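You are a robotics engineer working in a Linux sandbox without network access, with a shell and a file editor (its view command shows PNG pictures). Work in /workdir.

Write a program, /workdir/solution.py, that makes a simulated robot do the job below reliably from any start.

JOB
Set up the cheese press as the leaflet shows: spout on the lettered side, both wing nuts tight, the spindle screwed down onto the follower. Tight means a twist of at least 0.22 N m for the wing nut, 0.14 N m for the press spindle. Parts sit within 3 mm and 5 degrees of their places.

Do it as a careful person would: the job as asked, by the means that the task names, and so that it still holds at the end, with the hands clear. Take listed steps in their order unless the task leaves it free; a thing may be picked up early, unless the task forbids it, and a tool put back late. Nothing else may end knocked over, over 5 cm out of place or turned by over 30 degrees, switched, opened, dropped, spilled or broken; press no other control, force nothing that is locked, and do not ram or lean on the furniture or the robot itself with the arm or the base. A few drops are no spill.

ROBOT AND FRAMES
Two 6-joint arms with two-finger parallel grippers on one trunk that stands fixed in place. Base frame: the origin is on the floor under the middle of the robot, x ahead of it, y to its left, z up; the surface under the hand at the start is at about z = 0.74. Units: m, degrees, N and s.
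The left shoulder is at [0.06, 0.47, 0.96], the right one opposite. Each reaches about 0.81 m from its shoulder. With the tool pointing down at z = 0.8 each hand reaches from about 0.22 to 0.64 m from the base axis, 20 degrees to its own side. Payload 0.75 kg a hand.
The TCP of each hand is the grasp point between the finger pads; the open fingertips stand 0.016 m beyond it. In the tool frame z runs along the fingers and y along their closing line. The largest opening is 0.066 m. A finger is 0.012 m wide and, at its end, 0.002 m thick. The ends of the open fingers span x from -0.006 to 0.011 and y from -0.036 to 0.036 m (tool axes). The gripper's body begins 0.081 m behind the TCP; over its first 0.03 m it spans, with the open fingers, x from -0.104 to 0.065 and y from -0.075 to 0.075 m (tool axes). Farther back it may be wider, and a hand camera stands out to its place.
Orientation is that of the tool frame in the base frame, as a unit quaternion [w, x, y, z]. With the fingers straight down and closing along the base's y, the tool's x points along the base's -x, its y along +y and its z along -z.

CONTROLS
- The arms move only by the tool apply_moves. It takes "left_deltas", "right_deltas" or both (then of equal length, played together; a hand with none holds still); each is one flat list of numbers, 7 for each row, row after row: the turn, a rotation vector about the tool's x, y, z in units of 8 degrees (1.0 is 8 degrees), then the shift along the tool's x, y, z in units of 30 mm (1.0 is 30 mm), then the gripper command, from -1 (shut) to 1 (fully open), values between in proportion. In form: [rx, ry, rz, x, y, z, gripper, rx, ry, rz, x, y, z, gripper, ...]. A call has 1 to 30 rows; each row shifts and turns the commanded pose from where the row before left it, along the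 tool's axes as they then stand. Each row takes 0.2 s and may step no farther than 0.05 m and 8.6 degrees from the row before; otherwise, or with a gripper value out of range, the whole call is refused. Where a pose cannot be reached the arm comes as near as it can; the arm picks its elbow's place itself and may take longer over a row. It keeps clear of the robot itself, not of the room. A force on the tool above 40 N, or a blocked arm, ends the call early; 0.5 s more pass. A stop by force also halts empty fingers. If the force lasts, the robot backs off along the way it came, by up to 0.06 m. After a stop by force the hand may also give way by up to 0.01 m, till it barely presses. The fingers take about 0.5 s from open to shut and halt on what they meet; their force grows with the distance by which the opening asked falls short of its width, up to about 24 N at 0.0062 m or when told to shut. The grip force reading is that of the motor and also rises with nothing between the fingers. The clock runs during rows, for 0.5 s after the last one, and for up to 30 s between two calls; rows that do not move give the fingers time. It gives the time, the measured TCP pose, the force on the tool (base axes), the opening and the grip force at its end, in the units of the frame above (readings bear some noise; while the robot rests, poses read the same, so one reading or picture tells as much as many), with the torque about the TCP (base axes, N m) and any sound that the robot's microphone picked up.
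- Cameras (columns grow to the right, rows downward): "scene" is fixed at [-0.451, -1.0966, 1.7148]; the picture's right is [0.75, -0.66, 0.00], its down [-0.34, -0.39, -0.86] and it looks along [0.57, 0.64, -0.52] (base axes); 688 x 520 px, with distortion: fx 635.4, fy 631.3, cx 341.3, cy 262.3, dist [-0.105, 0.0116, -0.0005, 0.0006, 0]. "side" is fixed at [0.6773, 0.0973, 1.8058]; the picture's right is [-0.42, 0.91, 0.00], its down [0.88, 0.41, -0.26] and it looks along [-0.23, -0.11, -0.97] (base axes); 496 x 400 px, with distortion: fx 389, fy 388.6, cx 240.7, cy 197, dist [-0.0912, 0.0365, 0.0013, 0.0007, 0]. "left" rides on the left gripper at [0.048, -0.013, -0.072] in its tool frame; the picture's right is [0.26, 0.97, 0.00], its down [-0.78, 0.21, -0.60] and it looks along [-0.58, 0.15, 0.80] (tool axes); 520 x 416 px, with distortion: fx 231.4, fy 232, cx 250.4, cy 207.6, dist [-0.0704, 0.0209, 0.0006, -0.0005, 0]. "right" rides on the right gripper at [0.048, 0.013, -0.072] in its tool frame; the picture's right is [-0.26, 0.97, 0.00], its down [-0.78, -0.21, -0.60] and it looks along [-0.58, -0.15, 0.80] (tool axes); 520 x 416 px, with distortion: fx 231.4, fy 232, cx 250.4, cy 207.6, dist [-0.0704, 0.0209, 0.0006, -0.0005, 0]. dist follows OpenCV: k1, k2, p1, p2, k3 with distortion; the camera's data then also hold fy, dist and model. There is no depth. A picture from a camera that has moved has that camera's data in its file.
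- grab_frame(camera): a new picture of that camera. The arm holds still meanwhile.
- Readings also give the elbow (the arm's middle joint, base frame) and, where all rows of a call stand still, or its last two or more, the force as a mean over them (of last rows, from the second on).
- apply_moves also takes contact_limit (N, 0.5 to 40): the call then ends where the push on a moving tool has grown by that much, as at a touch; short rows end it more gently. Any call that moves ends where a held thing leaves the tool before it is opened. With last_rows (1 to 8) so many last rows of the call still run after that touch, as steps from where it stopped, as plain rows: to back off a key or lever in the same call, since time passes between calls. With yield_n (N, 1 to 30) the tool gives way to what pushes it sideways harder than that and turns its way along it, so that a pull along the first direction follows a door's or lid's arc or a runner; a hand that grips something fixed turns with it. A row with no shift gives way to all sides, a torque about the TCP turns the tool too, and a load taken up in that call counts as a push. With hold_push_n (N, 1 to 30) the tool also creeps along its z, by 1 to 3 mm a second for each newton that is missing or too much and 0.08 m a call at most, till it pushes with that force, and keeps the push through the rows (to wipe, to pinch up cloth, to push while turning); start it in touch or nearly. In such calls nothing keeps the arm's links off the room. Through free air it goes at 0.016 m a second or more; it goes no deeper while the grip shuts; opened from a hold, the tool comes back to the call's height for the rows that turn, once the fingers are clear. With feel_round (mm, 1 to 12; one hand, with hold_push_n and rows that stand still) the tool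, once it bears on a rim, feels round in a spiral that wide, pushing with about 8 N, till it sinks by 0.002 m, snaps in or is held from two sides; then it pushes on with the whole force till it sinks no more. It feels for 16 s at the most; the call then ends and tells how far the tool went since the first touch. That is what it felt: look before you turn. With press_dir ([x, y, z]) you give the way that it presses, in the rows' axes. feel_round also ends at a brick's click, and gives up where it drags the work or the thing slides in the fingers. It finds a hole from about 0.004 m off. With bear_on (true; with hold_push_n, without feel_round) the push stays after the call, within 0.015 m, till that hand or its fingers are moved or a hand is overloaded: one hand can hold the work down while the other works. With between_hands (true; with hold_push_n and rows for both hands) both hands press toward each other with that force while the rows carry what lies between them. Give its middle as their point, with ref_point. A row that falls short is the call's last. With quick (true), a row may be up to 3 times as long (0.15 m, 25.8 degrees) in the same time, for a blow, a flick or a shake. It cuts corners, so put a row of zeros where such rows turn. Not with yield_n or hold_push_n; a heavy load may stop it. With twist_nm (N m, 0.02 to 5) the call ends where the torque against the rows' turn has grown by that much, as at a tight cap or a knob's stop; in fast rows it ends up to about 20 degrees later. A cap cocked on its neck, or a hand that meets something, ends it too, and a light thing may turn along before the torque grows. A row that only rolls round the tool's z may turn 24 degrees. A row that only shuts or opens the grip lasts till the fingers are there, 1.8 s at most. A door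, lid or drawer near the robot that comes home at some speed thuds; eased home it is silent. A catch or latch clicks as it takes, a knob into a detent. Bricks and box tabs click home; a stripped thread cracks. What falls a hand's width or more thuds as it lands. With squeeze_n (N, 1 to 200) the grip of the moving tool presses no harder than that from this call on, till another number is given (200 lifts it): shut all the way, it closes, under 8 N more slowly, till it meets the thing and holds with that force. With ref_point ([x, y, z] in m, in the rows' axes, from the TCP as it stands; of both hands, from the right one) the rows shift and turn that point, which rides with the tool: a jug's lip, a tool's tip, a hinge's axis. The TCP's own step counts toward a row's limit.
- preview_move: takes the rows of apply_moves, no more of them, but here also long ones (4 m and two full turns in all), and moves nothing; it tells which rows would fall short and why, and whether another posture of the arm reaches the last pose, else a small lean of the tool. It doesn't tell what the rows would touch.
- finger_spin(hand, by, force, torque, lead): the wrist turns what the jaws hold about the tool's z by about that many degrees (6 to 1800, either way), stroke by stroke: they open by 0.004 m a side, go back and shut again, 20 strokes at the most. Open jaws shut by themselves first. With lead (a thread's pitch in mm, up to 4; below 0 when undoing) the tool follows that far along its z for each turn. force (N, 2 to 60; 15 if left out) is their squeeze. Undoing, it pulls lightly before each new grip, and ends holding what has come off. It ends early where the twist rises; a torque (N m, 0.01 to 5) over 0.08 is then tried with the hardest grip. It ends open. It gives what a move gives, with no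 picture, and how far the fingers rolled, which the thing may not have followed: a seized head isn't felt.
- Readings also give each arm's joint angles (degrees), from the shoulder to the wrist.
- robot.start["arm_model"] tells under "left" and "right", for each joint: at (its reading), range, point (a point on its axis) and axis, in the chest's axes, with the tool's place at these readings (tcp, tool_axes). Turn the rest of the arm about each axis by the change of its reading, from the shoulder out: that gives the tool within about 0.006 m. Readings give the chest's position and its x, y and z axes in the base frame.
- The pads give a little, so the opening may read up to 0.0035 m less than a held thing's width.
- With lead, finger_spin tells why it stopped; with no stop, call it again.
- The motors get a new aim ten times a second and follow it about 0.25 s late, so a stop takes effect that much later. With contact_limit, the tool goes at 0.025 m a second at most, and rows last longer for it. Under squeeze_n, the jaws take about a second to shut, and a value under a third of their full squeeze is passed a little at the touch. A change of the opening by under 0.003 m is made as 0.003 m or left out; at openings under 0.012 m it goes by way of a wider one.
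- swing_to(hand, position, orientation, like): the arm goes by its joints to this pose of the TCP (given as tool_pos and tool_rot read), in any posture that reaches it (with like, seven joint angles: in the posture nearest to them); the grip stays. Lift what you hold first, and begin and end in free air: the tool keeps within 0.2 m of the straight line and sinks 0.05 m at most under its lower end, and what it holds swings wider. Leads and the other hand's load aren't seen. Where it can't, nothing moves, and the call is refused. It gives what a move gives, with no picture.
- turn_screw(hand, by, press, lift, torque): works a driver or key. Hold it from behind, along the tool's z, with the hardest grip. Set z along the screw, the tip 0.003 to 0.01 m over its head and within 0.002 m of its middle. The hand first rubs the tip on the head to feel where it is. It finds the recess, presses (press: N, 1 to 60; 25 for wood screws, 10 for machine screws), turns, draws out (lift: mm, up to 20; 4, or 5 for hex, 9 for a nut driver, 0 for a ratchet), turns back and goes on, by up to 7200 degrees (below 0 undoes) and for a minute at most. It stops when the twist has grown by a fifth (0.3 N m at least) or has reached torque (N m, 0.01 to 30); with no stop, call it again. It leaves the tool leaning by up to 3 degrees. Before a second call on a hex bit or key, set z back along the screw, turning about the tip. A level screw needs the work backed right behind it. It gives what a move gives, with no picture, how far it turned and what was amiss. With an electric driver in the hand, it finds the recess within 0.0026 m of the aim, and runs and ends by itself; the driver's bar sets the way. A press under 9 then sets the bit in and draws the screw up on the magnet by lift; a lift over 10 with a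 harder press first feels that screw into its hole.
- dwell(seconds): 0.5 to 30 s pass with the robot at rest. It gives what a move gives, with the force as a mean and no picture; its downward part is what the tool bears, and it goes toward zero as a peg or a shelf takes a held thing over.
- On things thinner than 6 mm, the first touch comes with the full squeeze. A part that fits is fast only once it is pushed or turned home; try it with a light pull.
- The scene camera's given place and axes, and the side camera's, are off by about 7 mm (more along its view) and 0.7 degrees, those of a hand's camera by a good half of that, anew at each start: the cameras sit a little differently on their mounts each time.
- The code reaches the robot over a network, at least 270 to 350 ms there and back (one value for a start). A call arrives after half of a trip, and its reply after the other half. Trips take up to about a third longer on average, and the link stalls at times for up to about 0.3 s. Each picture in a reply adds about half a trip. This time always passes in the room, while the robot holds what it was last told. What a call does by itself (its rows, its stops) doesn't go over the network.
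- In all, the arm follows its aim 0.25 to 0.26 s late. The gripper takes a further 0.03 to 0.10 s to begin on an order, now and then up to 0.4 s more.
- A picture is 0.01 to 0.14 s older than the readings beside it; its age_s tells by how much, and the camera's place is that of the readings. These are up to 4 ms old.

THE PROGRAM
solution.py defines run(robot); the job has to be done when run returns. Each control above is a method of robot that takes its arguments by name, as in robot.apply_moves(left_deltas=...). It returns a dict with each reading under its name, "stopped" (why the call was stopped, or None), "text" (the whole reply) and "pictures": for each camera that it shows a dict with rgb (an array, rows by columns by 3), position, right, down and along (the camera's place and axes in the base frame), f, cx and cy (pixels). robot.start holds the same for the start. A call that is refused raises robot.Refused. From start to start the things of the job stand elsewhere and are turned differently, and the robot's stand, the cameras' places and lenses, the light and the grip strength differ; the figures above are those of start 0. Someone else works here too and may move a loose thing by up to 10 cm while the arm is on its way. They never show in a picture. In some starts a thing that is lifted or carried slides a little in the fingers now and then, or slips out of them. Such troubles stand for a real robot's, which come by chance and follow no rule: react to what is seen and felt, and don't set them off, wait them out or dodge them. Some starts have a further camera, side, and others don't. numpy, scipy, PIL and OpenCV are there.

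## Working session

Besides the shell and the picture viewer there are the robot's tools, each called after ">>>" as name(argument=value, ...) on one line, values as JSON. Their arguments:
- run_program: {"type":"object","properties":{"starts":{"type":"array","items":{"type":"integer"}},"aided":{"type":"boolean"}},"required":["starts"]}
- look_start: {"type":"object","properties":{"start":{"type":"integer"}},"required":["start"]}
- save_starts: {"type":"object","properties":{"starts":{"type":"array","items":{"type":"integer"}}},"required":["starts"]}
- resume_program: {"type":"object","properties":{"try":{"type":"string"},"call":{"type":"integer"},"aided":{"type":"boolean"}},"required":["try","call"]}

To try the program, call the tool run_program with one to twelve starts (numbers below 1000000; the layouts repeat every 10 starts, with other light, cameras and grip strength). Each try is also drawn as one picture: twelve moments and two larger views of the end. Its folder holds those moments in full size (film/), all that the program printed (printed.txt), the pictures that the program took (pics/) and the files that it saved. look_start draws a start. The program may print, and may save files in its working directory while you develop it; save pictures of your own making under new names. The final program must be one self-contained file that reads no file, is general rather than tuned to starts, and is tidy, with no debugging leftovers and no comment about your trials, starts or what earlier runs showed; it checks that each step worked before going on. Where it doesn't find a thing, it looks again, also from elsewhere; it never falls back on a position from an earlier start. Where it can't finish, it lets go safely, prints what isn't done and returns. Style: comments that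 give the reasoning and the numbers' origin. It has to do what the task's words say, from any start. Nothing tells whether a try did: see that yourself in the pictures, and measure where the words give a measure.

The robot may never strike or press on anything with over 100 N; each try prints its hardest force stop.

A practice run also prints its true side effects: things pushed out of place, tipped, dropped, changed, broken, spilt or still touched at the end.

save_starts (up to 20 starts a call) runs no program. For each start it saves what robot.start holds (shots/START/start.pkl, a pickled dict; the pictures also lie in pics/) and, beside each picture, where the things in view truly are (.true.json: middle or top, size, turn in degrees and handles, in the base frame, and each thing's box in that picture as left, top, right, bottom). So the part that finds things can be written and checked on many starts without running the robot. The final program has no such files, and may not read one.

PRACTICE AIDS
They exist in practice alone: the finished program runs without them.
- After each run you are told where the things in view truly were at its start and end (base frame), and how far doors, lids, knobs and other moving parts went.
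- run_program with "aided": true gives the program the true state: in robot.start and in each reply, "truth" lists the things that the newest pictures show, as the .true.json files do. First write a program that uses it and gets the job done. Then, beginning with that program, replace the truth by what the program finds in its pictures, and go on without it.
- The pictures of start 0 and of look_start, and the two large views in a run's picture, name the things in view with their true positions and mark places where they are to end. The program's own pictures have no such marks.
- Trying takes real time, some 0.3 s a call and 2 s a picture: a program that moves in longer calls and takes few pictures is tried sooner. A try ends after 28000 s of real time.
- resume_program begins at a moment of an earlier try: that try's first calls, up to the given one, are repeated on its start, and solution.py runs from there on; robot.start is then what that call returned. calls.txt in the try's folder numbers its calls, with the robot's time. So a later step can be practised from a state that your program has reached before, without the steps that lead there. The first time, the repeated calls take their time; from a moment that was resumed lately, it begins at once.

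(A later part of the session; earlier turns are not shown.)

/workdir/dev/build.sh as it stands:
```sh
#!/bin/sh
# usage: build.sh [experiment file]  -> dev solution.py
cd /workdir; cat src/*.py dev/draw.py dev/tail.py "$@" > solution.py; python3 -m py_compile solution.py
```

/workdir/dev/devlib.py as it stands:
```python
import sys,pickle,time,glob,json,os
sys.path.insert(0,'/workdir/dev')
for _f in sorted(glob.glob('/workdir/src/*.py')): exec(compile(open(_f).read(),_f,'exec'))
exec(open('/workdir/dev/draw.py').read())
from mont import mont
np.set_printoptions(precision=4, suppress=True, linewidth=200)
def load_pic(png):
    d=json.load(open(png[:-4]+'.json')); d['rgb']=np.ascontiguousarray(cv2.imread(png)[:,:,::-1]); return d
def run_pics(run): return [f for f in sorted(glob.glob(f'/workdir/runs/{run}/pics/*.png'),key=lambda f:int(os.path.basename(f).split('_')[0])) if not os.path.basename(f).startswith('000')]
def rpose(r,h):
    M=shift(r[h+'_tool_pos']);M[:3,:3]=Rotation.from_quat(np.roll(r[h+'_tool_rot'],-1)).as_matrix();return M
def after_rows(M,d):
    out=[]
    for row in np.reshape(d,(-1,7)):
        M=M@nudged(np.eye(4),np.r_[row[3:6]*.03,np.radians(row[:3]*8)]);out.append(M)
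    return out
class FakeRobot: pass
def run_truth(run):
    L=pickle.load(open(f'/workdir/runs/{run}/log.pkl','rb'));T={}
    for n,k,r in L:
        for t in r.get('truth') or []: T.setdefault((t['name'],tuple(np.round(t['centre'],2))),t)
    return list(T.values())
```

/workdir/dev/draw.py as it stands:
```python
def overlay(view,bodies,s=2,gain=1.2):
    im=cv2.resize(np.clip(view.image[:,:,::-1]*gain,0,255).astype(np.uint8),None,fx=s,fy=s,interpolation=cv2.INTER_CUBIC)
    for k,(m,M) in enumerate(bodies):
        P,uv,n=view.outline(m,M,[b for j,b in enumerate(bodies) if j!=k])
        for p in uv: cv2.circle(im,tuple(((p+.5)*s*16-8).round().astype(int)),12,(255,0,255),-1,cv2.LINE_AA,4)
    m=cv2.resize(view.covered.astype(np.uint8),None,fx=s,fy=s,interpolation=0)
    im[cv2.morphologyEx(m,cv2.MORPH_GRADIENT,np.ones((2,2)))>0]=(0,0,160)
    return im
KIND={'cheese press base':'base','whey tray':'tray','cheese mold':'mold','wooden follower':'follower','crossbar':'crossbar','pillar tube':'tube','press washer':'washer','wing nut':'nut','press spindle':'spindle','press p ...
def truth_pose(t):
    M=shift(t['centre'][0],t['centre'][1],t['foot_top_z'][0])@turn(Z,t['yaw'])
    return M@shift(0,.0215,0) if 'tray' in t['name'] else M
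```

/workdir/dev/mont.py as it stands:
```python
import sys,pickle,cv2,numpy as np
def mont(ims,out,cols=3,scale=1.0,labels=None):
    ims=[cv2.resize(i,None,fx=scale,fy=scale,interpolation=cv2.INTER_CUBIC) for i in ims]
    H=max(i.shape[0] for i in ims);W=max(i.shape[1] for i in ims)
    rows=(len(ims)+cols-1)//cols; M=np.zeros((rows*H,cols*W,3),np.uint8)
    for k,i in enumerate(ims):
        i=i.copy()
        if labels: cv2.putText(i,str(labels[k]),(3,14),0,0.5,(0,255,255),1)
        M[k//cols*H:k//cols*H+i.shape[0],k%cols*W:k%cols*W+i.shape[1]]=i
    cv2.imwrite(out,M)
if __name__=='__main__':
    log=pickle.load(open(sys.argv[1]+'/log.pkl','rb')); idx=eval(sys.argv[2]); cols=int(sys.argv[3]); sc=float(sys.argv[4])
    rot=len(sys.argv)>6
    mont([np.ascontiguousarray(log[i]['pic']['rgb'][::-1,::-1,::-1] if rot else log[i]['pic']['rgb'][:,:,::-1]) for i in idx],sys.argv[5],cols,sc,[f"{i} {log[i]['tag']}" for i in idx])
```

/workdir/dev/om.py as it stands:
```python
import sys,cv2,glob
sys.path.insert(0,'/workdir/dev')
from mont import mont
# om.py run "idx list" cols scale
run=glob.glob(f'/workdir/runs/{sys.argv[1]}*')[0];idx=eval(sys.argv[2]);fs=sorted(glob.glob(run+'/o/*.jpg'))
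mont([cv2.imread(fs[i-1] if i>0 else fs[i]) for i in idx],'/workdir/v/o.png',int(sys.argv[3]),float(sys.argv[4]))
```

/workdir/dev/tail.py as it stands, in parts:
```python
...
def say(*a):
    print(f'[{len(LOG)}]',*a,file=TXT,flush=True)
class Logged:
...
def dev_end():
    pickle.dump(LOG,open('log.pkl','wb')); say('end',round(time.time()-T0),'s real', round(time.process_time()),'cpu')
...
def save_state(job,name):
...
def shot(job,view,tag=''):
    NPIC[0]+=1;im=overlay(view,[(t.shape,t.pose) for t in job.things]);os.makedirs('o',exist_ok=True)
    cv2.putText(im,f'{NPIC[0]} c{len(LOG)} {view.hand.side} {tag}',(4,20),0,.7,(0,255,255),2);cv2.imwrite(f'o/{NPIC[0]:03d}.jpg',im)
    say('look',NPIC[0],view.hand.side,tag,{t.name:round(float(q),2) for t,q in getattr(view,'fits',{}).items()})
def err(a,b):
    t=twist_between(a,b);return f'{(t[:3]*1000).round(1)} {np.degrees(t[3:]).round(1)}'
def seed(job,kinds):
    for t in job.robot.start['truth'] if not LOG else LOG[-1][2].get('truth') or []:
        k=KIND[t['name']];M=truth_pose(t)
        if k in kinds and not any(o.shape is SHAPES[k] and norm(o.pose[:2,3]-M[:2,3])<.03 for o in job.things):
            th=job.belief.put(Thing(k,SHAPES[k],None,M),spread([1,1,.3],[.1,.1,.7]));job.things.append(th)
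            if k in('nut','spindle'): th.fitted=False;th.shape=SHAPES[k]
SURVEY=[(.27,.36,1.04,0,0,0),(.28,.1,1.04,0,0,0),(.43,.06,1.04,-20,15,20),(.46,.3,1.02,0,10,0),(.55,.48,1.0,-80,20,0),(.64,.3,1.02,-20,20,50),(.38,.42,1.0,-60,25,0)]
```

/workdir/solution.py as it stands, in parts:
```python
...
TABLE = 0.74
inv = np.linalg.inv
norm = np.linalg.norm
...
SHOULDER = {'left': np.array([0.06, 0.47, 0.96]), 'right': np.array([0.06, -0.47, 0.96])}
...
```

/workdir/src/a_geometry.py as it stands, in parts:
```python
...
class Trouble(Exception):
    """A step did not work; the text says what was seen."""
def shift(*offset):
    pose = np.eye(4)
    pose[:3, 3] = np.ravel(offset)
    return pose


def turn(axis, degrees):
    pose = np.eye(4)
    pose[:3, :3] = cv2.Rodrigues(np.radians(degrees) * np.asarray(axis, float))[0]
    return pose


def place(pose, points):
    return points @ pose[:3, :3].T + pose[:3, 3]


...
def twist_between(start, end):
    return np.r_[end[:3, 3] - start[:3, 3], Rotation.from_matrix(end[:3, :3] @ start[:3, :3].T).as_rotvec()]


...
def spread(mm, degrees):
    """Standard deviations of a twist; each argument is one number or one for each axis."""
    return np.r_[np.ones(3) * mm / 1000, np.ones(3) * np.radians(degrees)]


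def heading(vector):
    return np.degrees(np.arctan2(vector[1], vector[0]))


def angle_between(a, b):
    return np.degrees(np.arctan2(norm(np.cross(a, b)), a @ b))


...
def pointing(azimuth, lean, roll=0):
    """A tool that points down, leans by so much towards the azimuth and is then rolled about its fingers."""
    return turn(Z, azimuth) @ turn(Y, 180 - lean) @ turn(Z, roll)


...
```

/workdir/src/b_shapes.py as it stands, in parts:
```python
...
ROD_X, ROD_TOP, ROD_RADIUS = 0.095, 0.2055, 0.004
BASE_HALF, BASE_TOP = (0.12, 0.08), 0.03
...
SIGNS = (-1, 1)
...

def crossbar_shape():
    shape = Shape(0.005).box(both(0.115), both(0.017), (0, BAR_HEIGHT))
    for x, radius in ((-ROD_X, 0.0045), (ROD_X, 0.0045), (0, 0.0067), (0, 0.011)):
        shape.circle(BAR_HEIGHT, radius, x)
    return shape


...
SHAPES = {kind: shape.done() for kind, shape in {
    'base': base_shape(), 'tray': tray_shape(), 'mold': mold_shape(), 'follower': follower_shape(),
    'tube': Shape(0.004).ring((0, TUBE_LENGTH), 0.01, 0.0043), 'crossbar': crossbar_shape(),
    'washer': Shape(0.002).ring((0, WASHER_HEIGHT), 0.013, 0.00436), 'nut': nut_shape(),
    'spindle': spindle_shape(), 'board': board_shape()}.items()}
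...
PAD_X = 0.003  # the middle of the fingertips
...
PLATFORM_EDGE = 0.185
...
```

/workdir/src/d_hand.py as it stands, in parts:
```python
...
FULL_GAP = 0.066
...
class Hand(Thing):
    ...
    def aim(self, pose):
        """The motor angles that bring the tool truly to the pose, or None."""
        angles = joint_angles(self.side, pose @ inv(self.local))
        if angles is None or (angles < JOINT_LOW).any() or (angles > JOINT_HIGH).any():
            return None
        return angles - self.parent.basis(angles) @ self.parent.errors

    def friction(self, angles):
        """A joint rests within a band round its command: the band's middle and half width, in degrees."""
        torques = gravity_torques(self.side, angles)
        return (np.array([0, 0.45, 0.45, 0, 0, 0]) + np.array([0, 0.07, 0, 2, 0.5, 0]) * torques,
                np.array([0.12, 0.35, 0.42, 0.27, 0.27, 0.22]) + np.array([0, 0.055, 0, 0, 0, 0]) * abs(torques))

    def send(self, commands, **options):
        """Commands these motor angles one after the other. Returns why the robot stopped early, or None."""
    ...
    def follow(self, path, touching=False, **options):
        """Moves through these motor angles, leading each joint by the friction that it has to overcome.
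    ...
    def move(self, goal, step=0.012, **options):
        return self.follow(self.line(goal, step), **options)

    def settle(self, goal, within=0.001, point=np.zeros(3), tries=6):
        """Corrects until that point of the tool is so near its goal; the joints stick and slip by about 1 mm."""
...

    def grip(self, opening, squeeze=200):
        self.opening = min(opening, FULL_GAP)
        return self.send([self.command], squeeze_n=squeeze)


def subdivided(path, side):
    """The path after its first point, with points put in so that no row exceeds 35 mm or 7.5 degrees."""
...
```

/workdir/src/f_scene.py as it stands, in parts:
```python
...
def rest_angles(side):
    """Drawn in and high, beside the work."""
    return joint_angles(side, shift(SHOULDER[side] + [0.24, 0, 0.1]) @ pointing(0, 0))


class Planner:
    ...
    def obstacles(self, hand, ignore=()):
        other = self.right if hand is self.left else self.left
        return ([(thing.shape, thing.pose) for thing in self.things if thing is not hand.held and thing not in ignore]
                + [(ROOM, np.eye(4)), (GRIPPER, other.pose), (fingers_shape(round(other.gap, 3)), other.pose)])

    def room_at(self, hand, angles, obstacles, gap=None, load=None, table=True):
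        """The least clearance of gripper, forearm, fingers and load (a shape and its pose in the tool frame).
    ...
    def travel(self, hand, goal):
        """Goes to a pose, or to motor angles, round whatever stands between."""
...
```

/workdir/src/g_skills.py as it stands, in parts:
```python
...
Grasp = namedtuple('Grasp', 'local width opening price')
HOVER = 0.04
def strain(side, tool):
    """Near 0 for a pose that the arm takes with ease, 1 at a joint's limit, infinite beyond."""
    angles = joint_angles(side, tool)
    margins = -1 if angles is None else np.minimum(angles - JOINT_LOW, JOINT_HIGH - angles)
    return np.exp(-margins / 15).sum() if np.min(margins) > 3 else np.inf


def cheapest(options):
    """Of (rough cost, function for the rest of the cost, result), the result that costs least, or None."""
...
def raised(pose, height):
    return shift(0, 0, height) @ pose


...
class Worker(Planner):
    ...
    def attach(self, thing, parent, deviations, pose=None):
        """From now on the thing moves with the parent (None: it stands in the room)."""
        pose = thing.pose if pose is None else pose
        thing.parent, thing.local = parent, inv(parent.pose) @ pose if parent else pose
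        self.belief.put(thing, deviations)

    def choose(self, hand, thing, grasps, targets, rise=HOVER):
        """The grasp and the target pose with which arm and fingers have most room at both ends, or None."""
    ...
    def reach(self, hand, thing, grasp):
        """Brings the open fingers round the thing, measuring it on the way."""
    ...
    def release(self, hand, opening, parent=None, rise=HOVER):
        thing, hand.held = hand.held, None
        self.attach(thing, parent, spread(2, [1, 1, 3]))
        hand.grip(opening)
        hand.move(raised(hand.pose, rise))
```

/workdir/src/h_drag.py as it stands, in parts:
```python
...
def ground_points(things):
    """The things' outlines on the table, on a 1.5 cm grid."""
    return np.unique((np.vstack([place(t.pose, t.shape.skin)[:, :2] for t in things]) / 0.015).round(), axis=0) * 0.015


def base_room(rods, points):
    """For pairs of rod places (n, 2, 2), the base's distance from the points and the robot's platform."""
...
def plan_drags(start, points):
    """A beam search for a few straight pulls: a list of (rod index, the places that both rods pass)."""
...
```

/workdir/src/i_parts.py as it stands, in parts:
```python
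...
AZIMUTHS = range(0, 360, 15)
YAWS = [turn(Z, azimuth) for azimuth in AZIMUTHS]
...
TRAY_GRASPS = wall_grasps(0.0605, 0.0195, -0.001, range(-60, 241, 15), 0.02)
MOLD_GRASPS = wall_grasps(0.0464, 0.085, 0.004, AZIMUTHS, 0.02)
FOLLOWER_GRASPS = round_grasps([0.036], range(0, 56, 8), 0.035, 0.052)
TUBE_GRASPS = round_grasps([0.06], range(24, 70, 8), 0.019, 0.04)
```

View /workdir/v/drag.png

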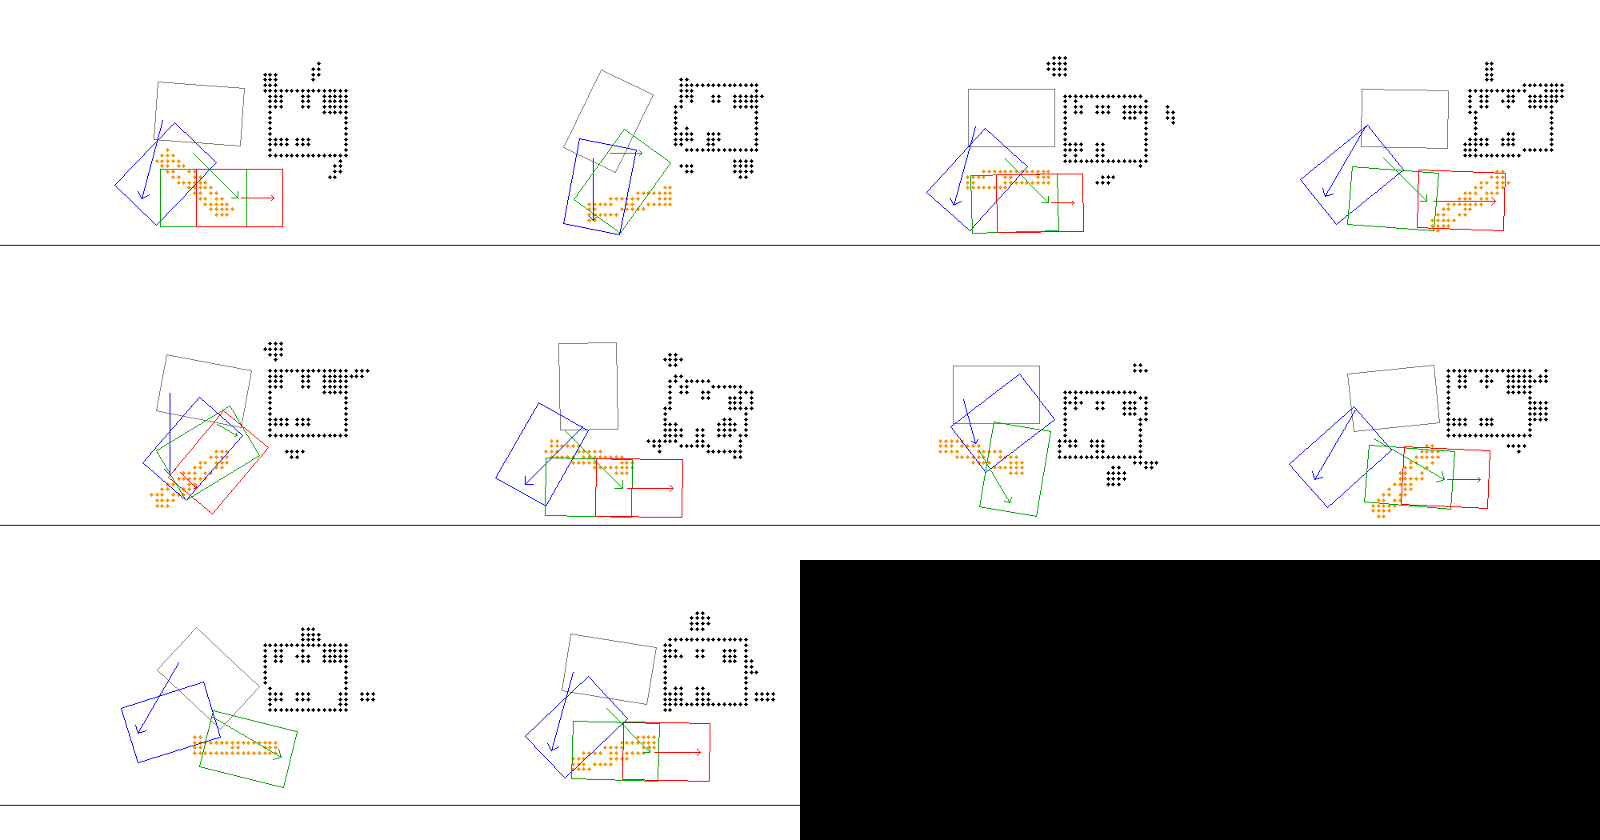

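```bash
cd /workdir; python3 - <<'E'
p='/workdir/src/d_hand.py';s=open(p).read()
s=s.replace('''    def grip(self, opening''','''    def relax(self):
        """Takes back what the command has run ahead of the arm while it touched something."""
        self.send(subdivided([self.command, self.angles - self.friction(self.angles)[0]], self.side))

    def grip(self, opening''')
open(p,'w').write(s)
p='/workdir/src/i_parts.py';s=open(p).read()
s=s.replace("range(0, 56, 8), 0.035","range(0, 64, 8), 0.035")
s=s.rstrip('\n')+'''
CROSSBAR_GRASPS = [Grasp(shift(0, 0, 0.02) @ pointing(azimuth, lean) @ shift(-PAD_X, 0, 0), 0.033, 0.052, (lean / 40) ** 2)
                   for azimuth in (0, 180) for lean in range(-24, 25, 8)]


'''
open(p,'w').write(s)
E
cat > src/j_job.py <<'E'
# --------------------------------------------------------------------- the job

class Job(Worker):
    def named(self, name):
        return [thing for thing in self.things if thing.name == name]

    @property
    def base(self):
        return self.named('base')[0]

    def fetch(self, hand, thing, grasps, seats, rise=HOVER):
        """Picks the thing up so that it can be put at one of the seats on the base; returns grasp and seat."""
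        choice = self.choose(hand, thing, grasps, [self.base.pose @ seat for seat in seats], rise)
        if choice is None:
            raise Trouble(f'no grasp for the {thing.name}')
        seat = inv(self.base.pose) @ choice[1]
        self.take(hand, thing, choice[0])
        hand.move(raised(hand.pose, HOVER))
        self.look(hand)
        return choice[0], seat

    def set_in(self, hand, thing, grasps, seats, entry):
        """Lowers a part with a loose fit into its seat, whose mouth is so high."""
        grasp, seat = self.fetch(hand, thing, grasps, seats, entry + 0.025)

        def goal(height):
            return raised(self.base.pose @ seat, height) @ inv(thing.local)

        self.travel(hand, goal(entry + 0.025))
        self.look(hand)
        for _ in range(4):
            hand.settle(goal(entry + 0.008), 0.002)
            self.look(hand)
            hand.settle(goal(entry + 0.004), 0.0008, thing.local[:3, 3])
            say('above', err(self.base.pose @ seat, thing.pose))
            hand.move(goal(-0.003), 0.004, touching=True)
            say('down', err(self.base.pose @ seat, thing.pose))
            hand.relax()
            if thing.pose[2, 3] - (self.base.pose @ seat)[2, 3] < 0.0015:
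                break
        self.release(hand, grasp.opening, self.base)
        hand.grip(FULL_GAP)
        self.look(hand)
        say('seated', thing.name, err(seat, thing.local))

    def free_spots(self, hand, poses, points, ignore):
        """Of these poses (heights and turns), shifted over the table near the hand, those with most room."""
        near = cKDTree(np.vstack([points, ground_points([t for t in self.things if t is not ignore])]))
        spots = []
        for pose, x, y in itertools.product(poses, np.arange(0.26, 0.55, 0.03), np.arange(-0.62, 0.63, 0.03)):
            if 0.28 < norm([x, y] - SHOULDER[hand.side][:2]) < 0.48:
                outline = place(pose, ignore.shape.skin[::8])[:, :2] + [x, y]
                room = min(near.query(outline)[0].min(), outline[:, 0].min() - PLATFORM_EDGE, 0.68 - abs(outline[:, 1]).max())
                spots.append((min(room, 0.09) - 0.03 * norm([x, y] - ignore.pose[:2, 3]), shift(x, y, 0) @ pose))
        return [pose for _, pose in sorted(spots, key=lambda spot: -spot[0])[:12]]

    def put_aside(self, hand, thing, grasps, points):
        spots = self.free_spots(hand, [shift(0, 0, TABLE) @ yaw for yaw in YAWS[::2]], points, thing)
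        grasp, spot = self.choose(hand, thing, grasps, spots)
        self.take(hand, thing, grasp)
        hand.move(raised(hand.pose, HOVER))
        self.travel(hand, raised(spot, HOVER) @ inv(thing.local))
        self.look(hand)
        hand.move(raised(spot, -0.003) @ inv(thing.local), 0.005, touching=True)
        hand.relax()
        self.release(hand, grasp.opening)
        self.look(hand)

    def rods(self):
        return place(self.base.pose, np.outer(SIGNS, ROD_X * X))[:, :2]

    def drag(self, index, way):
        """Pulls the base by one rod, which is free to turn between the pads."""
        base, start = self.base, self.base.local
        poses = [start] + [shift(*rods.mean(0), start[2, 3]) @ turn(Z, heading(rods[1] - rods[0])) for rods in way]
        hitch = np.array([SIGNS[index] * ROD_X, 0, 0.095])

        def crowding(hand, tools):
            room = []
            for k in (0, 5, 10):
                base.local, angles = poses[k], hand.aim(tools[k])
                room.append(0 if angles is None else self.room_at(hand, angles, self.obstacles(hand), 0.05))
            base.local = start
            return 2 * np.exp(-min(room) / 0.01) if min(room) > 0.003 else np.inf

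        options = []
        for hand, azimuth, lean, swing in itertools.product(self.hands, AZIMUTHS, (35, 45, 55), (-60, -30, 0, 30, 60)):
            tools = [shift(place(pose, hitch)) @ pointing(azimuth + swing * k / 10, lean) for k, pose in enumerate(poses)]
            if max(strain(hand.side, tool) for tool in tools[::10]) < np.inf:
                options.append((max(strain(hand.side, tool) for tool in tools) + abs(swing) / 300,
                                functools.partial(crowding, hand, tools), (hand, tools)))
        hand, tools = cheapest(options)
        self.withdraw(self.left if hand is self.right else self.right)
        self.reach(hand, base, Grasp(inv(start) @ tools[0], 0.007, 0.05, 0))
        hand.grip(0, 12)
        stride = int(np.clip(0.035 / norm(twist_between(*tools[:2])[:3]), 1, 5))
        for tool in tools[stride:-1:stride] + tools[-1:] * 2:
            hand.move(tool, touching=True)
            say('drag', err(tool, hand.pose))
        self.attach(base, None, spread([7, 7, 1], [0.2, 0.2, 4]),
                    shift((hand.pose[:3, 3] - tools[-1][:3, 3]) * [1, 1, 0]) @ poses[-1])
        hand.relax()
        hand.grip(FULL_GAP)
        guess = base.pose
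        self.look(hand)
        hand.move(raised(hand.pose, HOVER) @ shift(0, 0, -0.03))
        self.look(hand)
        say('dragged', err(guess, base.pose))

    def withdraw(self, hand):
        if abs(hand.angles - rest_angles(hand.side)).max() > 5:
            self.travel(hand, rest_angles(hand.side))

    def bring_near(self):
        crossbar = self.named('crossbar')[0]
        for _ in range(8):
            plan = plan_drags(self.rods(), ground_points([t for t in self.things if not t.parent and t not in (self.base, crossbar)]))
            say('plan', [(k, way[-1].mean(0).round(3)) for k, way in plan])
            if not plan:
                return
            swept = np.vstack([way for _, way in plan])
            if base_room(swept, ground_points([crossbar])).min() < 0.02 and not getattr(self, 'aside', 0):
                self.withdraw(self.left)
                self.aside = 1
                self.put_aside(self.right, crossbar, CROSSBAR_GRASPS, np.vstack(
                    [place(shift(*rods.mean(0), 0) @ turn(Z, heading(rods[1] - rods[0])), self.base.shape.skin[::4])[:, :2] for rods in swept]))
            self.drag(*plan[0])


E
cat >> dev/tail.py <<'E'
class Dev(Job):
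    def look(s,hand,view=None):
        v=Job.look(s,hand,view);shot(s,v);return v
    def take(s,hand,thing,grasp):
        say('TAKE',thing.name,hand.side,'lean',round(angle_between((thing.pose@grasp.local)[:3,2],-Z)),hand.aim(thing.pose@grasp.local))
        Job.take(s,hand,thing,grasp);say('took',hand.gap,err(inv(grasp.local),thing.local))
def dev_survey(J):
    seed(J,SHAPES)
    for hand in J.hands: hand.follow(subdivided([hand.angles,rest_angles(hand.side)],hand.side))
    for hand,s in((J.right,-1),(J.left,1)):
        for x,y,z,az,lean,roll in SURVEY[1:4]:
            J.travel(hand,shift(x,s*y,z)@pointing(s*az,lean,s*roll));J.look(hand);seed(J,SHAPES)
        if hand is J.right: J.withdraw(hand)
E
cat > dev/e4.py <<'E'
def run(robot):
    robot=Logged(robot);J=Dev(robot)
    try:
        dev_survey(J);N={t.name:t for t in J.things}
        J.set_in(J.left,N['tray'],TRAY_GRASPS,[shift(0,0,BASE_TOP)],.01)
        J.set_in(J.left,N['mold'],MOLD_GRASPS,[shift(0,0,.032)@y for y in YAWS],.018)
        J.set_in(J.left,N['follower'],FOLLOWER_GRASPS,[shift(0,0,.09)@y for y in YAWS],.027)
        save_state(J,'filled')
        J.bring_near()
        save_state(J,'near')
    except Exception: say(traceback.format_exc())
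    dev_end()
E
dev/build.sh dev/e4.py
```

```text
(no output)
```

>>> run_program(starts=[0,5,8], aided=true)

```text
start 0: the program ran to its end; ended at 270 s after 151 calls; force stops 0; side effects: none; picture: runs/010_start0/film.png
truly, at the start (base frame, m): cheese press base middle [0.55, 0.002, 0.843], turned -94.0 degrees; whey tray middle [0.504, 0.221, 0.75], turned -88.0 degrees; cheese mold middle [0.46, 0.389, 0.782], turned 69.0 degrees; wooden follower middle [0.604, 0.375, 0.762], turned -88.0 degrees; crossbar middle [0.355, 0.015, 0.75], turned 49.0 degrees; pillar tube middle [0.585, -0.22, 0.812], turned -90.0 degrees; press washer middle [0.473, -0.22, 0.762], turned -90.0 degrees; pillar tube middle [0.585, -0.29, 0.812], turned -90.0 degrees; press washer middle [0.473, -0.29, 0.762], turned -90.0 degrees; wing nut middle [0.663, -0.318, 0.749], turned -20.0 degrees; wing nut middle [0.4, -0.378, 0.749], turned 153.0 degrees; press spindle middle [0.639, -0.195, 0.772], turned -64.0 degrees; press parts board middle [0.53, -0.3, 0.762], turned -90.0 degrees; cheese press leaflet middle [0.82, -0.087, 0.873], turned -91.0 degrees
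truly, at the end (base frame, m): cheese press base middle [0.55, 0.002, 0.843], turned -94.0 degrees; whey tray middle [0.535, -0.002, 0.79], turned -98.0 degrees; cheese mold middle [0.555, 0.001, 0.827], turned -39.0 degrees; wooden follower middle [0.604, 0.375, 0.762], turned -88.0 degrees; crossbar middle [0.355, 0.015, 0.75], turned 49.0 degrees; pillar tube middle [0.585, -0.22, 0.812], turned -90.0 degrees; press washer middle [0.473, -0.22, 0.762], turned -90.0 degrees; pillar tube middle [0.585, -0.29, 0.812], turned -90.0 degrees; press washer middle [0.473, -0.29, 0.762], turned -90.0 degrees; wing nut middle [0.663, -0.318, 0.749], turned -20.0 degrees; wing nut middle [0.4, -0.378, 0.749], turned 153.0 degrees; press spindle middle [0.639, -0.195, 0.772], turned -64.0 degrees; cheese press leaflet middle [0.82, -0.087, 0.873], turned -91.0 degrees; press parts board middle [0.53, -0.3, 0.762], turned -90.0 degrees

start 5: the program ran to its end; ended at 684 s after 357 calls; force stops 0; side effects: none; picture: runs/010_start5/film.png
truly, at the start (base frame, m): cheese press base middle [0.571, 0.032, 0.843], turned -179.0 degrees; whey tray middle [0.389, 0.268, 0.75], turned -28.0 degrees; cheese mold middle [0.466, 0.469, 0.782], turned -2.0 degrees; wooden follower middle [0.614, 0.251, 0.762], turned 161.0 degrees; crossbar middle [0.372, 0.027, 0.75], turned -104.0 degrees; pillar tube middle [0.558, -0.228, 0.812], turned -101.0 degrees; press washer middle [0.448, -0.207, 0.762], turned -101.0 degrees; pillar tube middle [0.545, -0.297, 0.812], turned -101.0 degrees; press washer middle [0.435, -0.276, 0.762], turned -101.0 degrees; wing nut middle [0.409, -0.154, 0.749], turned -141.0 degrees; wing nut middle [0.645, -0.203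, 0.749], turned 94.0 degrees; press spindle middle [0.455, -0.351, 0.772], turned 107.0 degrees; press parts board middle [0.489, -0.296, 0.762], turned -101.0 degrees
truly, at the end (base frame, m): cheese press base middle [0.288, -0.221, 0.843], turned 88.0 degrees; whey tray middle [0.303, -0.224, 0.789], turned 90.0 degrees; cheese mold middle [0.285, -0.219, 0.827], turned -58.0 degrees; wooden follower middle [0.288, -0.215, 0.864], turned 56.0 degrees; crossbar middle [0.5, -0.529, 0.75], turned -180.0 degrees; pillar tube middle [0.558, -0.228, 0.812], turned -101.0 degrees; press washer middle [0.448, -0.207, 0.762], turned -101.0 degrees; pillar tube middle [0.545, -0.297, 0.812], turned -101.0 degrees; press washer middle [0.435, -0.276, 0.762], turned -101.0 degrees; wing nut middle [0.409, -0.154, 0.749], turned -141.0 degrees; wing nut middle [0.645, -0.203, 0.749], turned 94.0 degrees; press spindle middle [0.455, -0.351, 0.772], turned 107.0 degrees; press parts board middle [0.489, -0.296, 0.762], turned -101.0 degrees

start 8: the program ran to its end; ended at 591 s after 309 calls; force stops 1, the hardest at 40 N; side effects: none; picture: runs/010_start8/film.png
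truly, at the start (base frame, m): cheese press base middle [0.538, -0.023, 0.843], turned -133.0 degrees; whey tray middle [0.285, 0.144, 0.75], turned 84.0 degrees; cheese mold middle [0.385, 0.406, 0.782], turned -129.0 degrees; wooden follower middle [0.587, 0.329, 0.762], turned -27.0 degrees; crossbar middle [0.347, -0.095, 0.75], turned 88.0 degrees; pillar tube middle [0.598, -0.216, 0.812], turned -89.0 degrees; press washer middle [0.486, -0.218, 0.762], turned -89.0 degrees; pillar tube middle [0.599, -0.286, 0.812], turned -89.0 degrees; press washer middle [0.487, -0.288, 0.762], turned -89.0 degrees; wing nut middle [0.488, -0.465, 0.749], turned -62.0 degrees; wing nut middle [0.48, -0.399, 0.759], turned -164.0 degrees; press spindle middle [0.653, -0.303, 0.762], turned 142.0 degrees; press parts board middle [0.545, -0.297, 0.762], turned -89.0 degrees
truly, at the end (base frame, m): cheese press base middle [0.333, -0.189, 0.843], turned -103.0 degrees; whey tray middle [0.312, -0.183, 0.785], turned -100.0 degrees; cheese mold middle [0.334, -0.184, 0.821], turned 118.0 degrees; wooden follower middle [0.334, -0.182, 0.859], turned 20.0 degrees; crossbar middle [0.38, -0.53, 0.75], turned -30.0 degrees; pillar tube middle [0.598, -0.216, 0.812], turned -89.0 degrees; press washer middle [0.486, -0.218, 0.762], turned -89.0 degrees; pillar tube middle [0.599, -0.286, 0.812], turned -89.0 degrees; press washer middle [0.487, -0.288, 0.762], turned -89.0 degrees; wing nut middle [0.488, -0.465, 0.749], turned -62.0 degrees; wing nut middle [0.48, -0.399, 0.759], turned -164.0 degrees; press spindle middle [0.653, -0.303, 0.762], turned 142.0 degrees; press parts board middle [0.545, -0.297, 0.762], turned -89.0 degrees
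```

```bash
cd /workdir; grep -v '\] look' runs/010_start0/dev.txt | cut -c1-170 | head -70; echo; grep -v '\] look' runs/010_start8/dev.txt | cut -c1-170 | head -110
```

```text
[15] TAKE tray left lean 32 [-29.1326  34.7809 107.6772 -58.6722  14.7524  82.502 ]
[25] took 0.0027 [2.2 0.  0.9] [-0.  0.  0.]
[39] above [-0.5  1.7 13.5] [ 0.2 -0.1  0.3]
[40] down [ 0.9 -2.7  6.3] [-0.5 -0.7  0.3]
[49] above [-0.6 -0.1 15.2] [ 0.  -0.1 -0. ]
[50] down [ 3.  -2.7  7.4] [-0.7 -0.9 -0.1]
[60] above [ 0.7 -0.5 18.1] [-0.  -0.3 -0.2]
[61] down [ 1.4 -1.1  5.6] [-0.5 -0.5  0.2]
[75] above [ 1.1 -1.2 20.4] [-0.4 -0.4  0. ]
[76] down [ 1.2 -4.4  6.1] [-1.  -0.6 -0.3]
[81] seated tray [4.5 0.5 9.6] [ 0.9 -3.2 -2.6]
[81] TAKE mold left lean 32 [ -27.934    28.2988  104.0385   42.6131   48.0282 -110.2053]
[91] took 0.0029 [-0.6 -0.  -0.8] [ 0. -0.  0.]
[102] above [ 0.2 -0.4 21.4] [-0.1 -0.2 -0. ]
[103] down [ 1.2 -6.7 11.6] [-1.1 -1.2 -0.1]
[115] above [-0.4 -0.5 21.2] [-0.1  0.  -0.1]
[116] down [ 2.3 -6.8 11. ] [-1.2 -1.2 -0.4]
[130] above [ 0.6 -0.6 24.6] [-0.2 -0.1  0.1]
[131] down [ 2.9 -5.6 10.8] [-1.1 -1.1  0. ]
[145] above [-0.5  0.7 20.9] [ 0.1  0.2 -0.2]
[146] down [ 2.  -4.7 11.6] [-0.9 -1.3 -0. ]
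[151] seated mold [ 3.6  5.3 10. ] [ 2.2 -4.8 -0.6]
[151] Traceback (most recent call last):
  File "solution.py", line 1257, in run
    J.set_in(J.left,N['follower'],FOLLOWER_GRASPS,[shift(0,0,.09)@y for y in YAWS],.027)
    ~~~~~~~~^^^^^^^^^^^^^^^^^^^^^^^^^^^^^^^^^^^^^^^^^^^^^^^^^^^^^^^^^^^^^^^^^^^^^^^^^^^^
  File "solution.py", line 1073, in set_in
    grasp, seat = self.fetch(hand, thing, grasps, seats, entry + 0.025)
                  ~~~~~~~~~~^^^^^^^^^^^^^^^^^^^^^^^^^^^^^^^^^^^^^^^^^^^
  File "solution.py", line 1064, in fetch
    raise Trouble(f'no grasp for the {thing.name}')
<run_path>.Trouble: no grasp for the follower

[151] end 299 s real 10 cpu

[15] TAKE tray left lean 40 [-44.0027  47.023   87.4775 -37.2647  68.4949 -45.2424]
[25] took 0.0028 [-0.8 -0.   0.1] [-0. -0.  0.]
[38] above [-0.8 -0.6 14.8] [-0.   0.1 -0.1]
[39] down [ 2.9 -0.8  3.5] [-0.3 -0.4  0. ]
[53] above [ 1.1 -0.2 15.3] [-0.1  0.   0.3]
[54] down [ 2.  -0.7  3.3] [-0.3 -0.5  0.2]
[62] above [-0.2 -0.4 14.1] [-0.2  0.2  0.2]
[63] down [ 4.1 -1.2  2.9] [-0.2 -0.5  0.1]
[72] above [-0.2 -0.3 14.7] [ 0.1  0.1 -0.1]
[73] down [ 1.9 -0.7  3.4] [-0.2 -0.3 -0.3]
[78] seated tray [1.  1.2 2.1] [0.6 0.7 2.6]
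[78] TAKE mold left lean 40 [ -32.9631   24.7616  116.059    50.7064   56.6208 -131.9756]
[87] took 0.0039 [ 0.3 -0.   1. ] [ 0.  0. -0.]
[100] above [-2.  -0.7 19.6] [ 0.2  0.1 -0.1]
[101] down [ 1.1 -2.5  3.8] [-0.6  0.1  0.6]
[113] STOPPED apply_moves stopped in row 4 (left hand): the force on the tool passed its limit at 40 N (the readings are from after the stop); the commanded pose is now t
[113] above [-2.9  2.2 12.4] [0.6 0.7 0.1]
[114] down [ 0.8 -1.3  3.5] [-0.6  0.3  0.7]
[128] above [ 0.8  0.8 19.6] [ 0.2 -0.1  0. ]
[129] down [ 4.6 -2.7 11.8] [-0.7 -1.2 -0. ]
[143] above [-0.8 -0.7 22.7] [-0.1 -0.  -0.2]
[144] down [ 3.1 -3.8 11.6] [-0.8 -0.9 -0.3]
[149] seated mold [3.8 6.8 9.4] [ 3.6 -3.  -0.9]
[149] TAKE follower left lean 40 [ -3.3187  46.0718  84.4722 -51.6823  46.9525 106.0379]
[158] took 0.0344 [-0.7 -0.  -0.5] [-0. -0. -0.]
[175] above [ 1.3 -0.7 31.9] [-0.3 -0.2  0.1]
[176] down [ 1.9 -3.1  9.1] [-1.6 -0.1  0.6]
[186] above [-0.  -0.1 30.4] [ 0.   0.1 -0.1]
[187] down [ 2.2 -2.7  8.9] [-1.3 -0.3  0.5]
[195] above [-0.2  0.2 31.4] [0.1 0.3 0.2]
[196] down [ 3.2 -2.8  8.4] [-1.4 -0.1  0.9]
[210] above [-0.7  0.4 30.1] [ 0.1 -0.1 -0.4]
[211] down [ 2.3 -2.8  8.1] [-1.5 -0.5  0.9]
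[216] seated follower [ 0.6  3.9 10.2] [ 1.  -2.6  1. ]
[216] CHECKPOINT filled call 216
[216] plan [(np.int64(0), array([0.415, 0.081])), (np.int64(1), array([ 0.342, -0.134]))]
[218] TAKE crossbar right lean 0 [ 53.253   40.5966  88.4095  -1.1791  50.496  -30.9706]
[228] took 0.0333 [0.7 0.  0.1] [ 0.  0. -0.]
[249] drag [6.9 4.6 1.3] [-0.4 -0.7  1.1]
[250] drag [9.1 7.6 0.1] [ 0.2 -0.6  1.1]
[251] drag [ 6.2  8.2 -1.6] [ 0.5 -0.5  1.4]
[252] drag [ 2.9  5.  -2.5] [ 0.2 -0.3  0.6]
[253] drag [-3.4 -1.7 -2.9] [ 0.2 -0.2 -0.6]
[254] drag [-3.7 -3.2 -1.4] [-0.2 -0.  -1. ]
[255] drag [-0.3 -3.8  1.6] [ 0.1 -0.4 -0.6]
[256] drag [ 1.  -0.9  5.7] [-0.6 -0.8  0.1]
[257] drag [5.6 0.9 7.4] [-0.9 -1.1  0.1]
[258] drag [6.7 0.8 6.3] [-0.5 -1.2  0.4]
[259] drag [6.6 1.1 5.8] [-0.7 -1.3  0.6]
[264] dragged [6.2 2.2 1.2] [-0.1 -0.   4.3]
[264] plan [(np.int64(1), array([0.382, 0.041])), (np.int64(1), array([ 0.33 , -0.202]))]
[275] drag [ 6.8 -6.4 -5.3] [-0.6 -0.3 -1.3]
[276] drag [ 7.3 -7.  -6.2] [-0.6  0.1 -1.3]
[277] drag [-0.3 -1.7 -4.4] [-0.6 -0.1 -0.1]
[278] drag [-4.9  1.5 -2.3] [-0.4 -0.1  0.5]
[279] drag [-5.9  1.4 -0.7] [0.  0.3 1. ]
[284] dragged [ 3.2 14.3 -0.5] [ 0.  -0.1 -2.3]
[284] plan [(np.int64(1), array([ 0.325, -0.187]))]
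[294] drag [-5.6  8.8  1.4] [ 0.6 -0.5  0.7]
[295] drag [-7.7  4.3  3.2] [ 0.7 -0.3  1. ]
[296] drag [-3.3  3.5  4.1] [ 0.5 -0.7  1.3]
[297] drag [0.6 1.5 4. ] [ 0.6 -0.9  0.2]
[298] drag [ 3.7 -1.2  4.4] [ 0.5 -0.8 -0.2]
[299] drag [3.9 0.1 4.7] [ 0.8 -0.9 -0.1]
[300] drag [ 1.9 -0.2  3.8] [ 0.5 -1.1  0.3]
[301] drag [ 0.4 -0.1  3.4] [ 0.2 -1.1  0.2]
[302] drag [0.9 0.4 4.4] [ 0.3 -1.1  0.8]
[303] drag [1.9 0.4 4.2] [ 0.6 -0.9 -0. ]
[304] drag [1.9 0.7 3.8] [ 0.5 -0.9  0. ]
[309] dragged [ 3.1 -2.9 -0.4] [ 0.1 -0.  -1.7]
[309] plan []
[309] CHECKPOINT near call 309
[309] end 691 s real 24 cpu
```

```bash
cd /workdir; grep STOPPED runs/010_start8/dev.txt; grep -n '' runs/010_start0/dev.txt | sed -n 6,30p | cut -c1-200; python3 dev/om.py 010_start0 "[7,8,9,10,11,15]" 3 0.6
```

```text
[113] STOPPED apply_moves stopped in row 4 (left hand): the force on the tool passed its limit at 40 N (the readings are from after the stop); the commanded pose is now the measured one
6:[15] look 6 left  {'base': 0.96, 'tray': 0.68, 'mold': 0.88, 'follower': 0.88}
7:[15] TAKE tray left lean 32 [-29.1326  34.7809 107.6772 -58.6722  14.7524  82.502 ]
8:[18] look 7 left  {'base': 0.94, 'crossbar': 0.23, 'tray': 0.53}
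9:[22] look 8 left  {'base': 0.84, 'crossbar': 0.99, 'tray': 0.58}
10:[25] took 0.0027 [2.2 0.  0.9] [-0.  0.  0.]
11:[27] look 9 left  {'base': 0.99, 'board': 0.82, 'crossbar': 0.99, 'tray': 0.46, 'washer': 0.39}
12:[30] look 10 left  {'base': 0.95, 'board': 1.0, 'tray': 0.57, 'washer': 0.82}
13:[33] look 11 left  {'base': 0.86, 'board': 1.0, 'tray': 0.51, 'washer': 0.88}
14:[39] above [-0.5  1.7 13.5] [ 0.2 -0.1  0.3]
15:[40] down [ 0.9 -2.7  6.3] [-0.5 -0.7  0.3]
16:[43] look 12 left  {'base': 0.96, 'board': 1.0, 'tray': 0.29, 'washer': 0.85}
17:[49] above [-0.6 -0.1 15.2] [ 0.  -0.1 -0. ]
18:[50] down [ 3.  -2.7  7.4] [-0.7 -0.9 -0.1]
19:[54] look 13 left  {'base': 0.96, 'board': 1.0, 'tray': 0.3, 'washer': 0.85}
20:[60] above [ 0.7 -0.5 18.1] [-0.  -0.3 -0.2]
21:[61] down [ 1.4 -1.1  5.6] [-0.5 -0.5  0.2]
22:[69] look 14 left  {'base': 0.96, 'board': 1.0, 'tray': 0.31, 'washer': 0.83}
23:[75] above [ 1.1 -1.2 20.4] [-0.4 -0.4  0. ]
24:[76] down [ 1.2 -4.4  6.1] [-1.  -0.6 -0.3]
25:[81] look 15 left  {'base': 0.81, 'board': 0.95, 'tray': 0.57, 'tube': 0.94}
26:[81] seated tray [4.5 0.5 9.6] [ 0.9 -3.2 -2.6]
27:[81] TAKE mold left lean 32 [ -27.934    28.2988  104.0385   42.6131   48.0282 -110.2053]
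28:[85] look 16 left  {'mold': 0.96, 'follower': 0.93}
29:[87] look 17 left  {'mold': 0.95, 'follower': 0.88}
30:[91] took 0.0029 [-0.6 -0.  -0.8] [ 0. -0.  0.]
```

View /workdir/v/o.png

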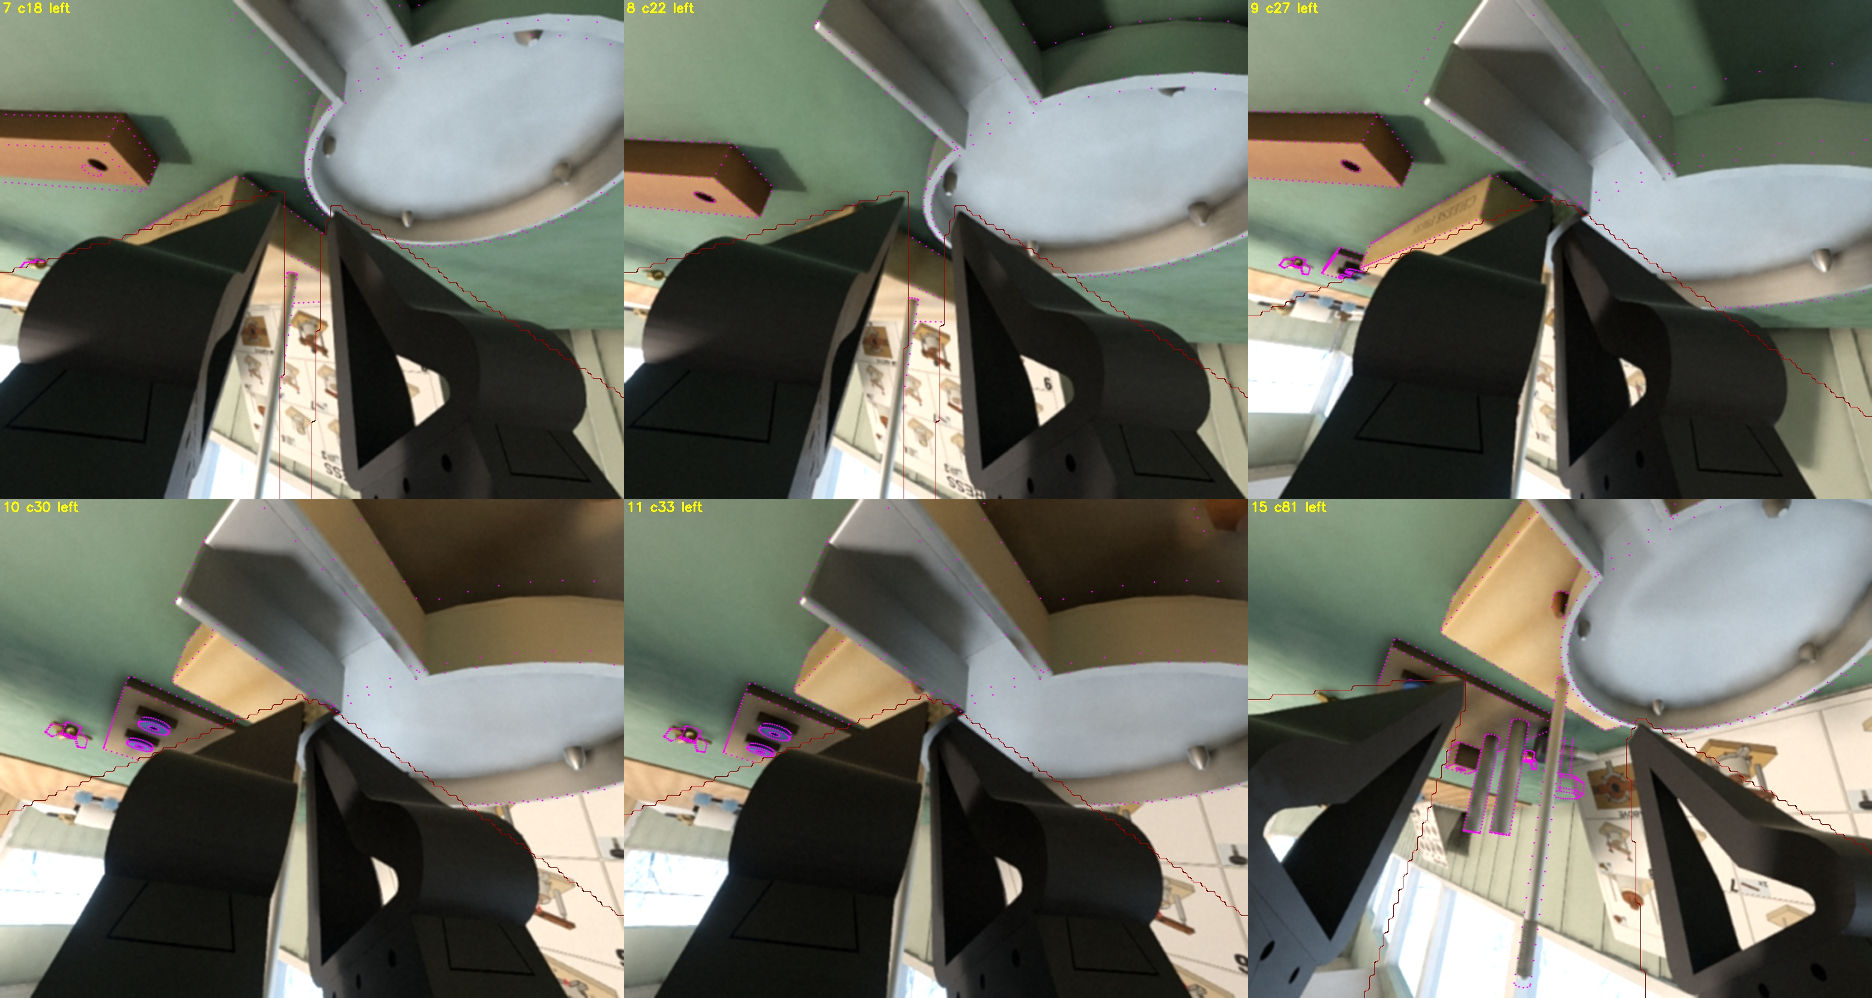

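```bash
cd /workdir; ls runs/010_start0/pics | head -30 | tr '\n' ' '; python3 - <<'E'
import sys;sys.path.insert(0,'dev')
from devlib import *
P=run_pics('010_start0');Q=run_pics('010_start8');R=run_pics('010_start5')
mont([cv2.imread(f)[:260] for f in (P[6],P[8],Q[6],Q[9],R[6],R[9])],'v/a.png',2,1.8)
E
```

```text
000_left.json 000_left.png 000_right.json 000_right.png 000_scene.json 000_scene.png 000_side.json 000_side.png 006_right.json 006_right.png 008_right.json 008_right.png 011_right.json 011_right.png 015_left.json 015_left.png 017_left.json 017_left.png 020_left.json 020_left.png 024_left.json 024_left.png 029_left.json 029_left.png 035_left.json 035_left.png 039_left.json 039_left.png 043_left.json 043_left.png 
```

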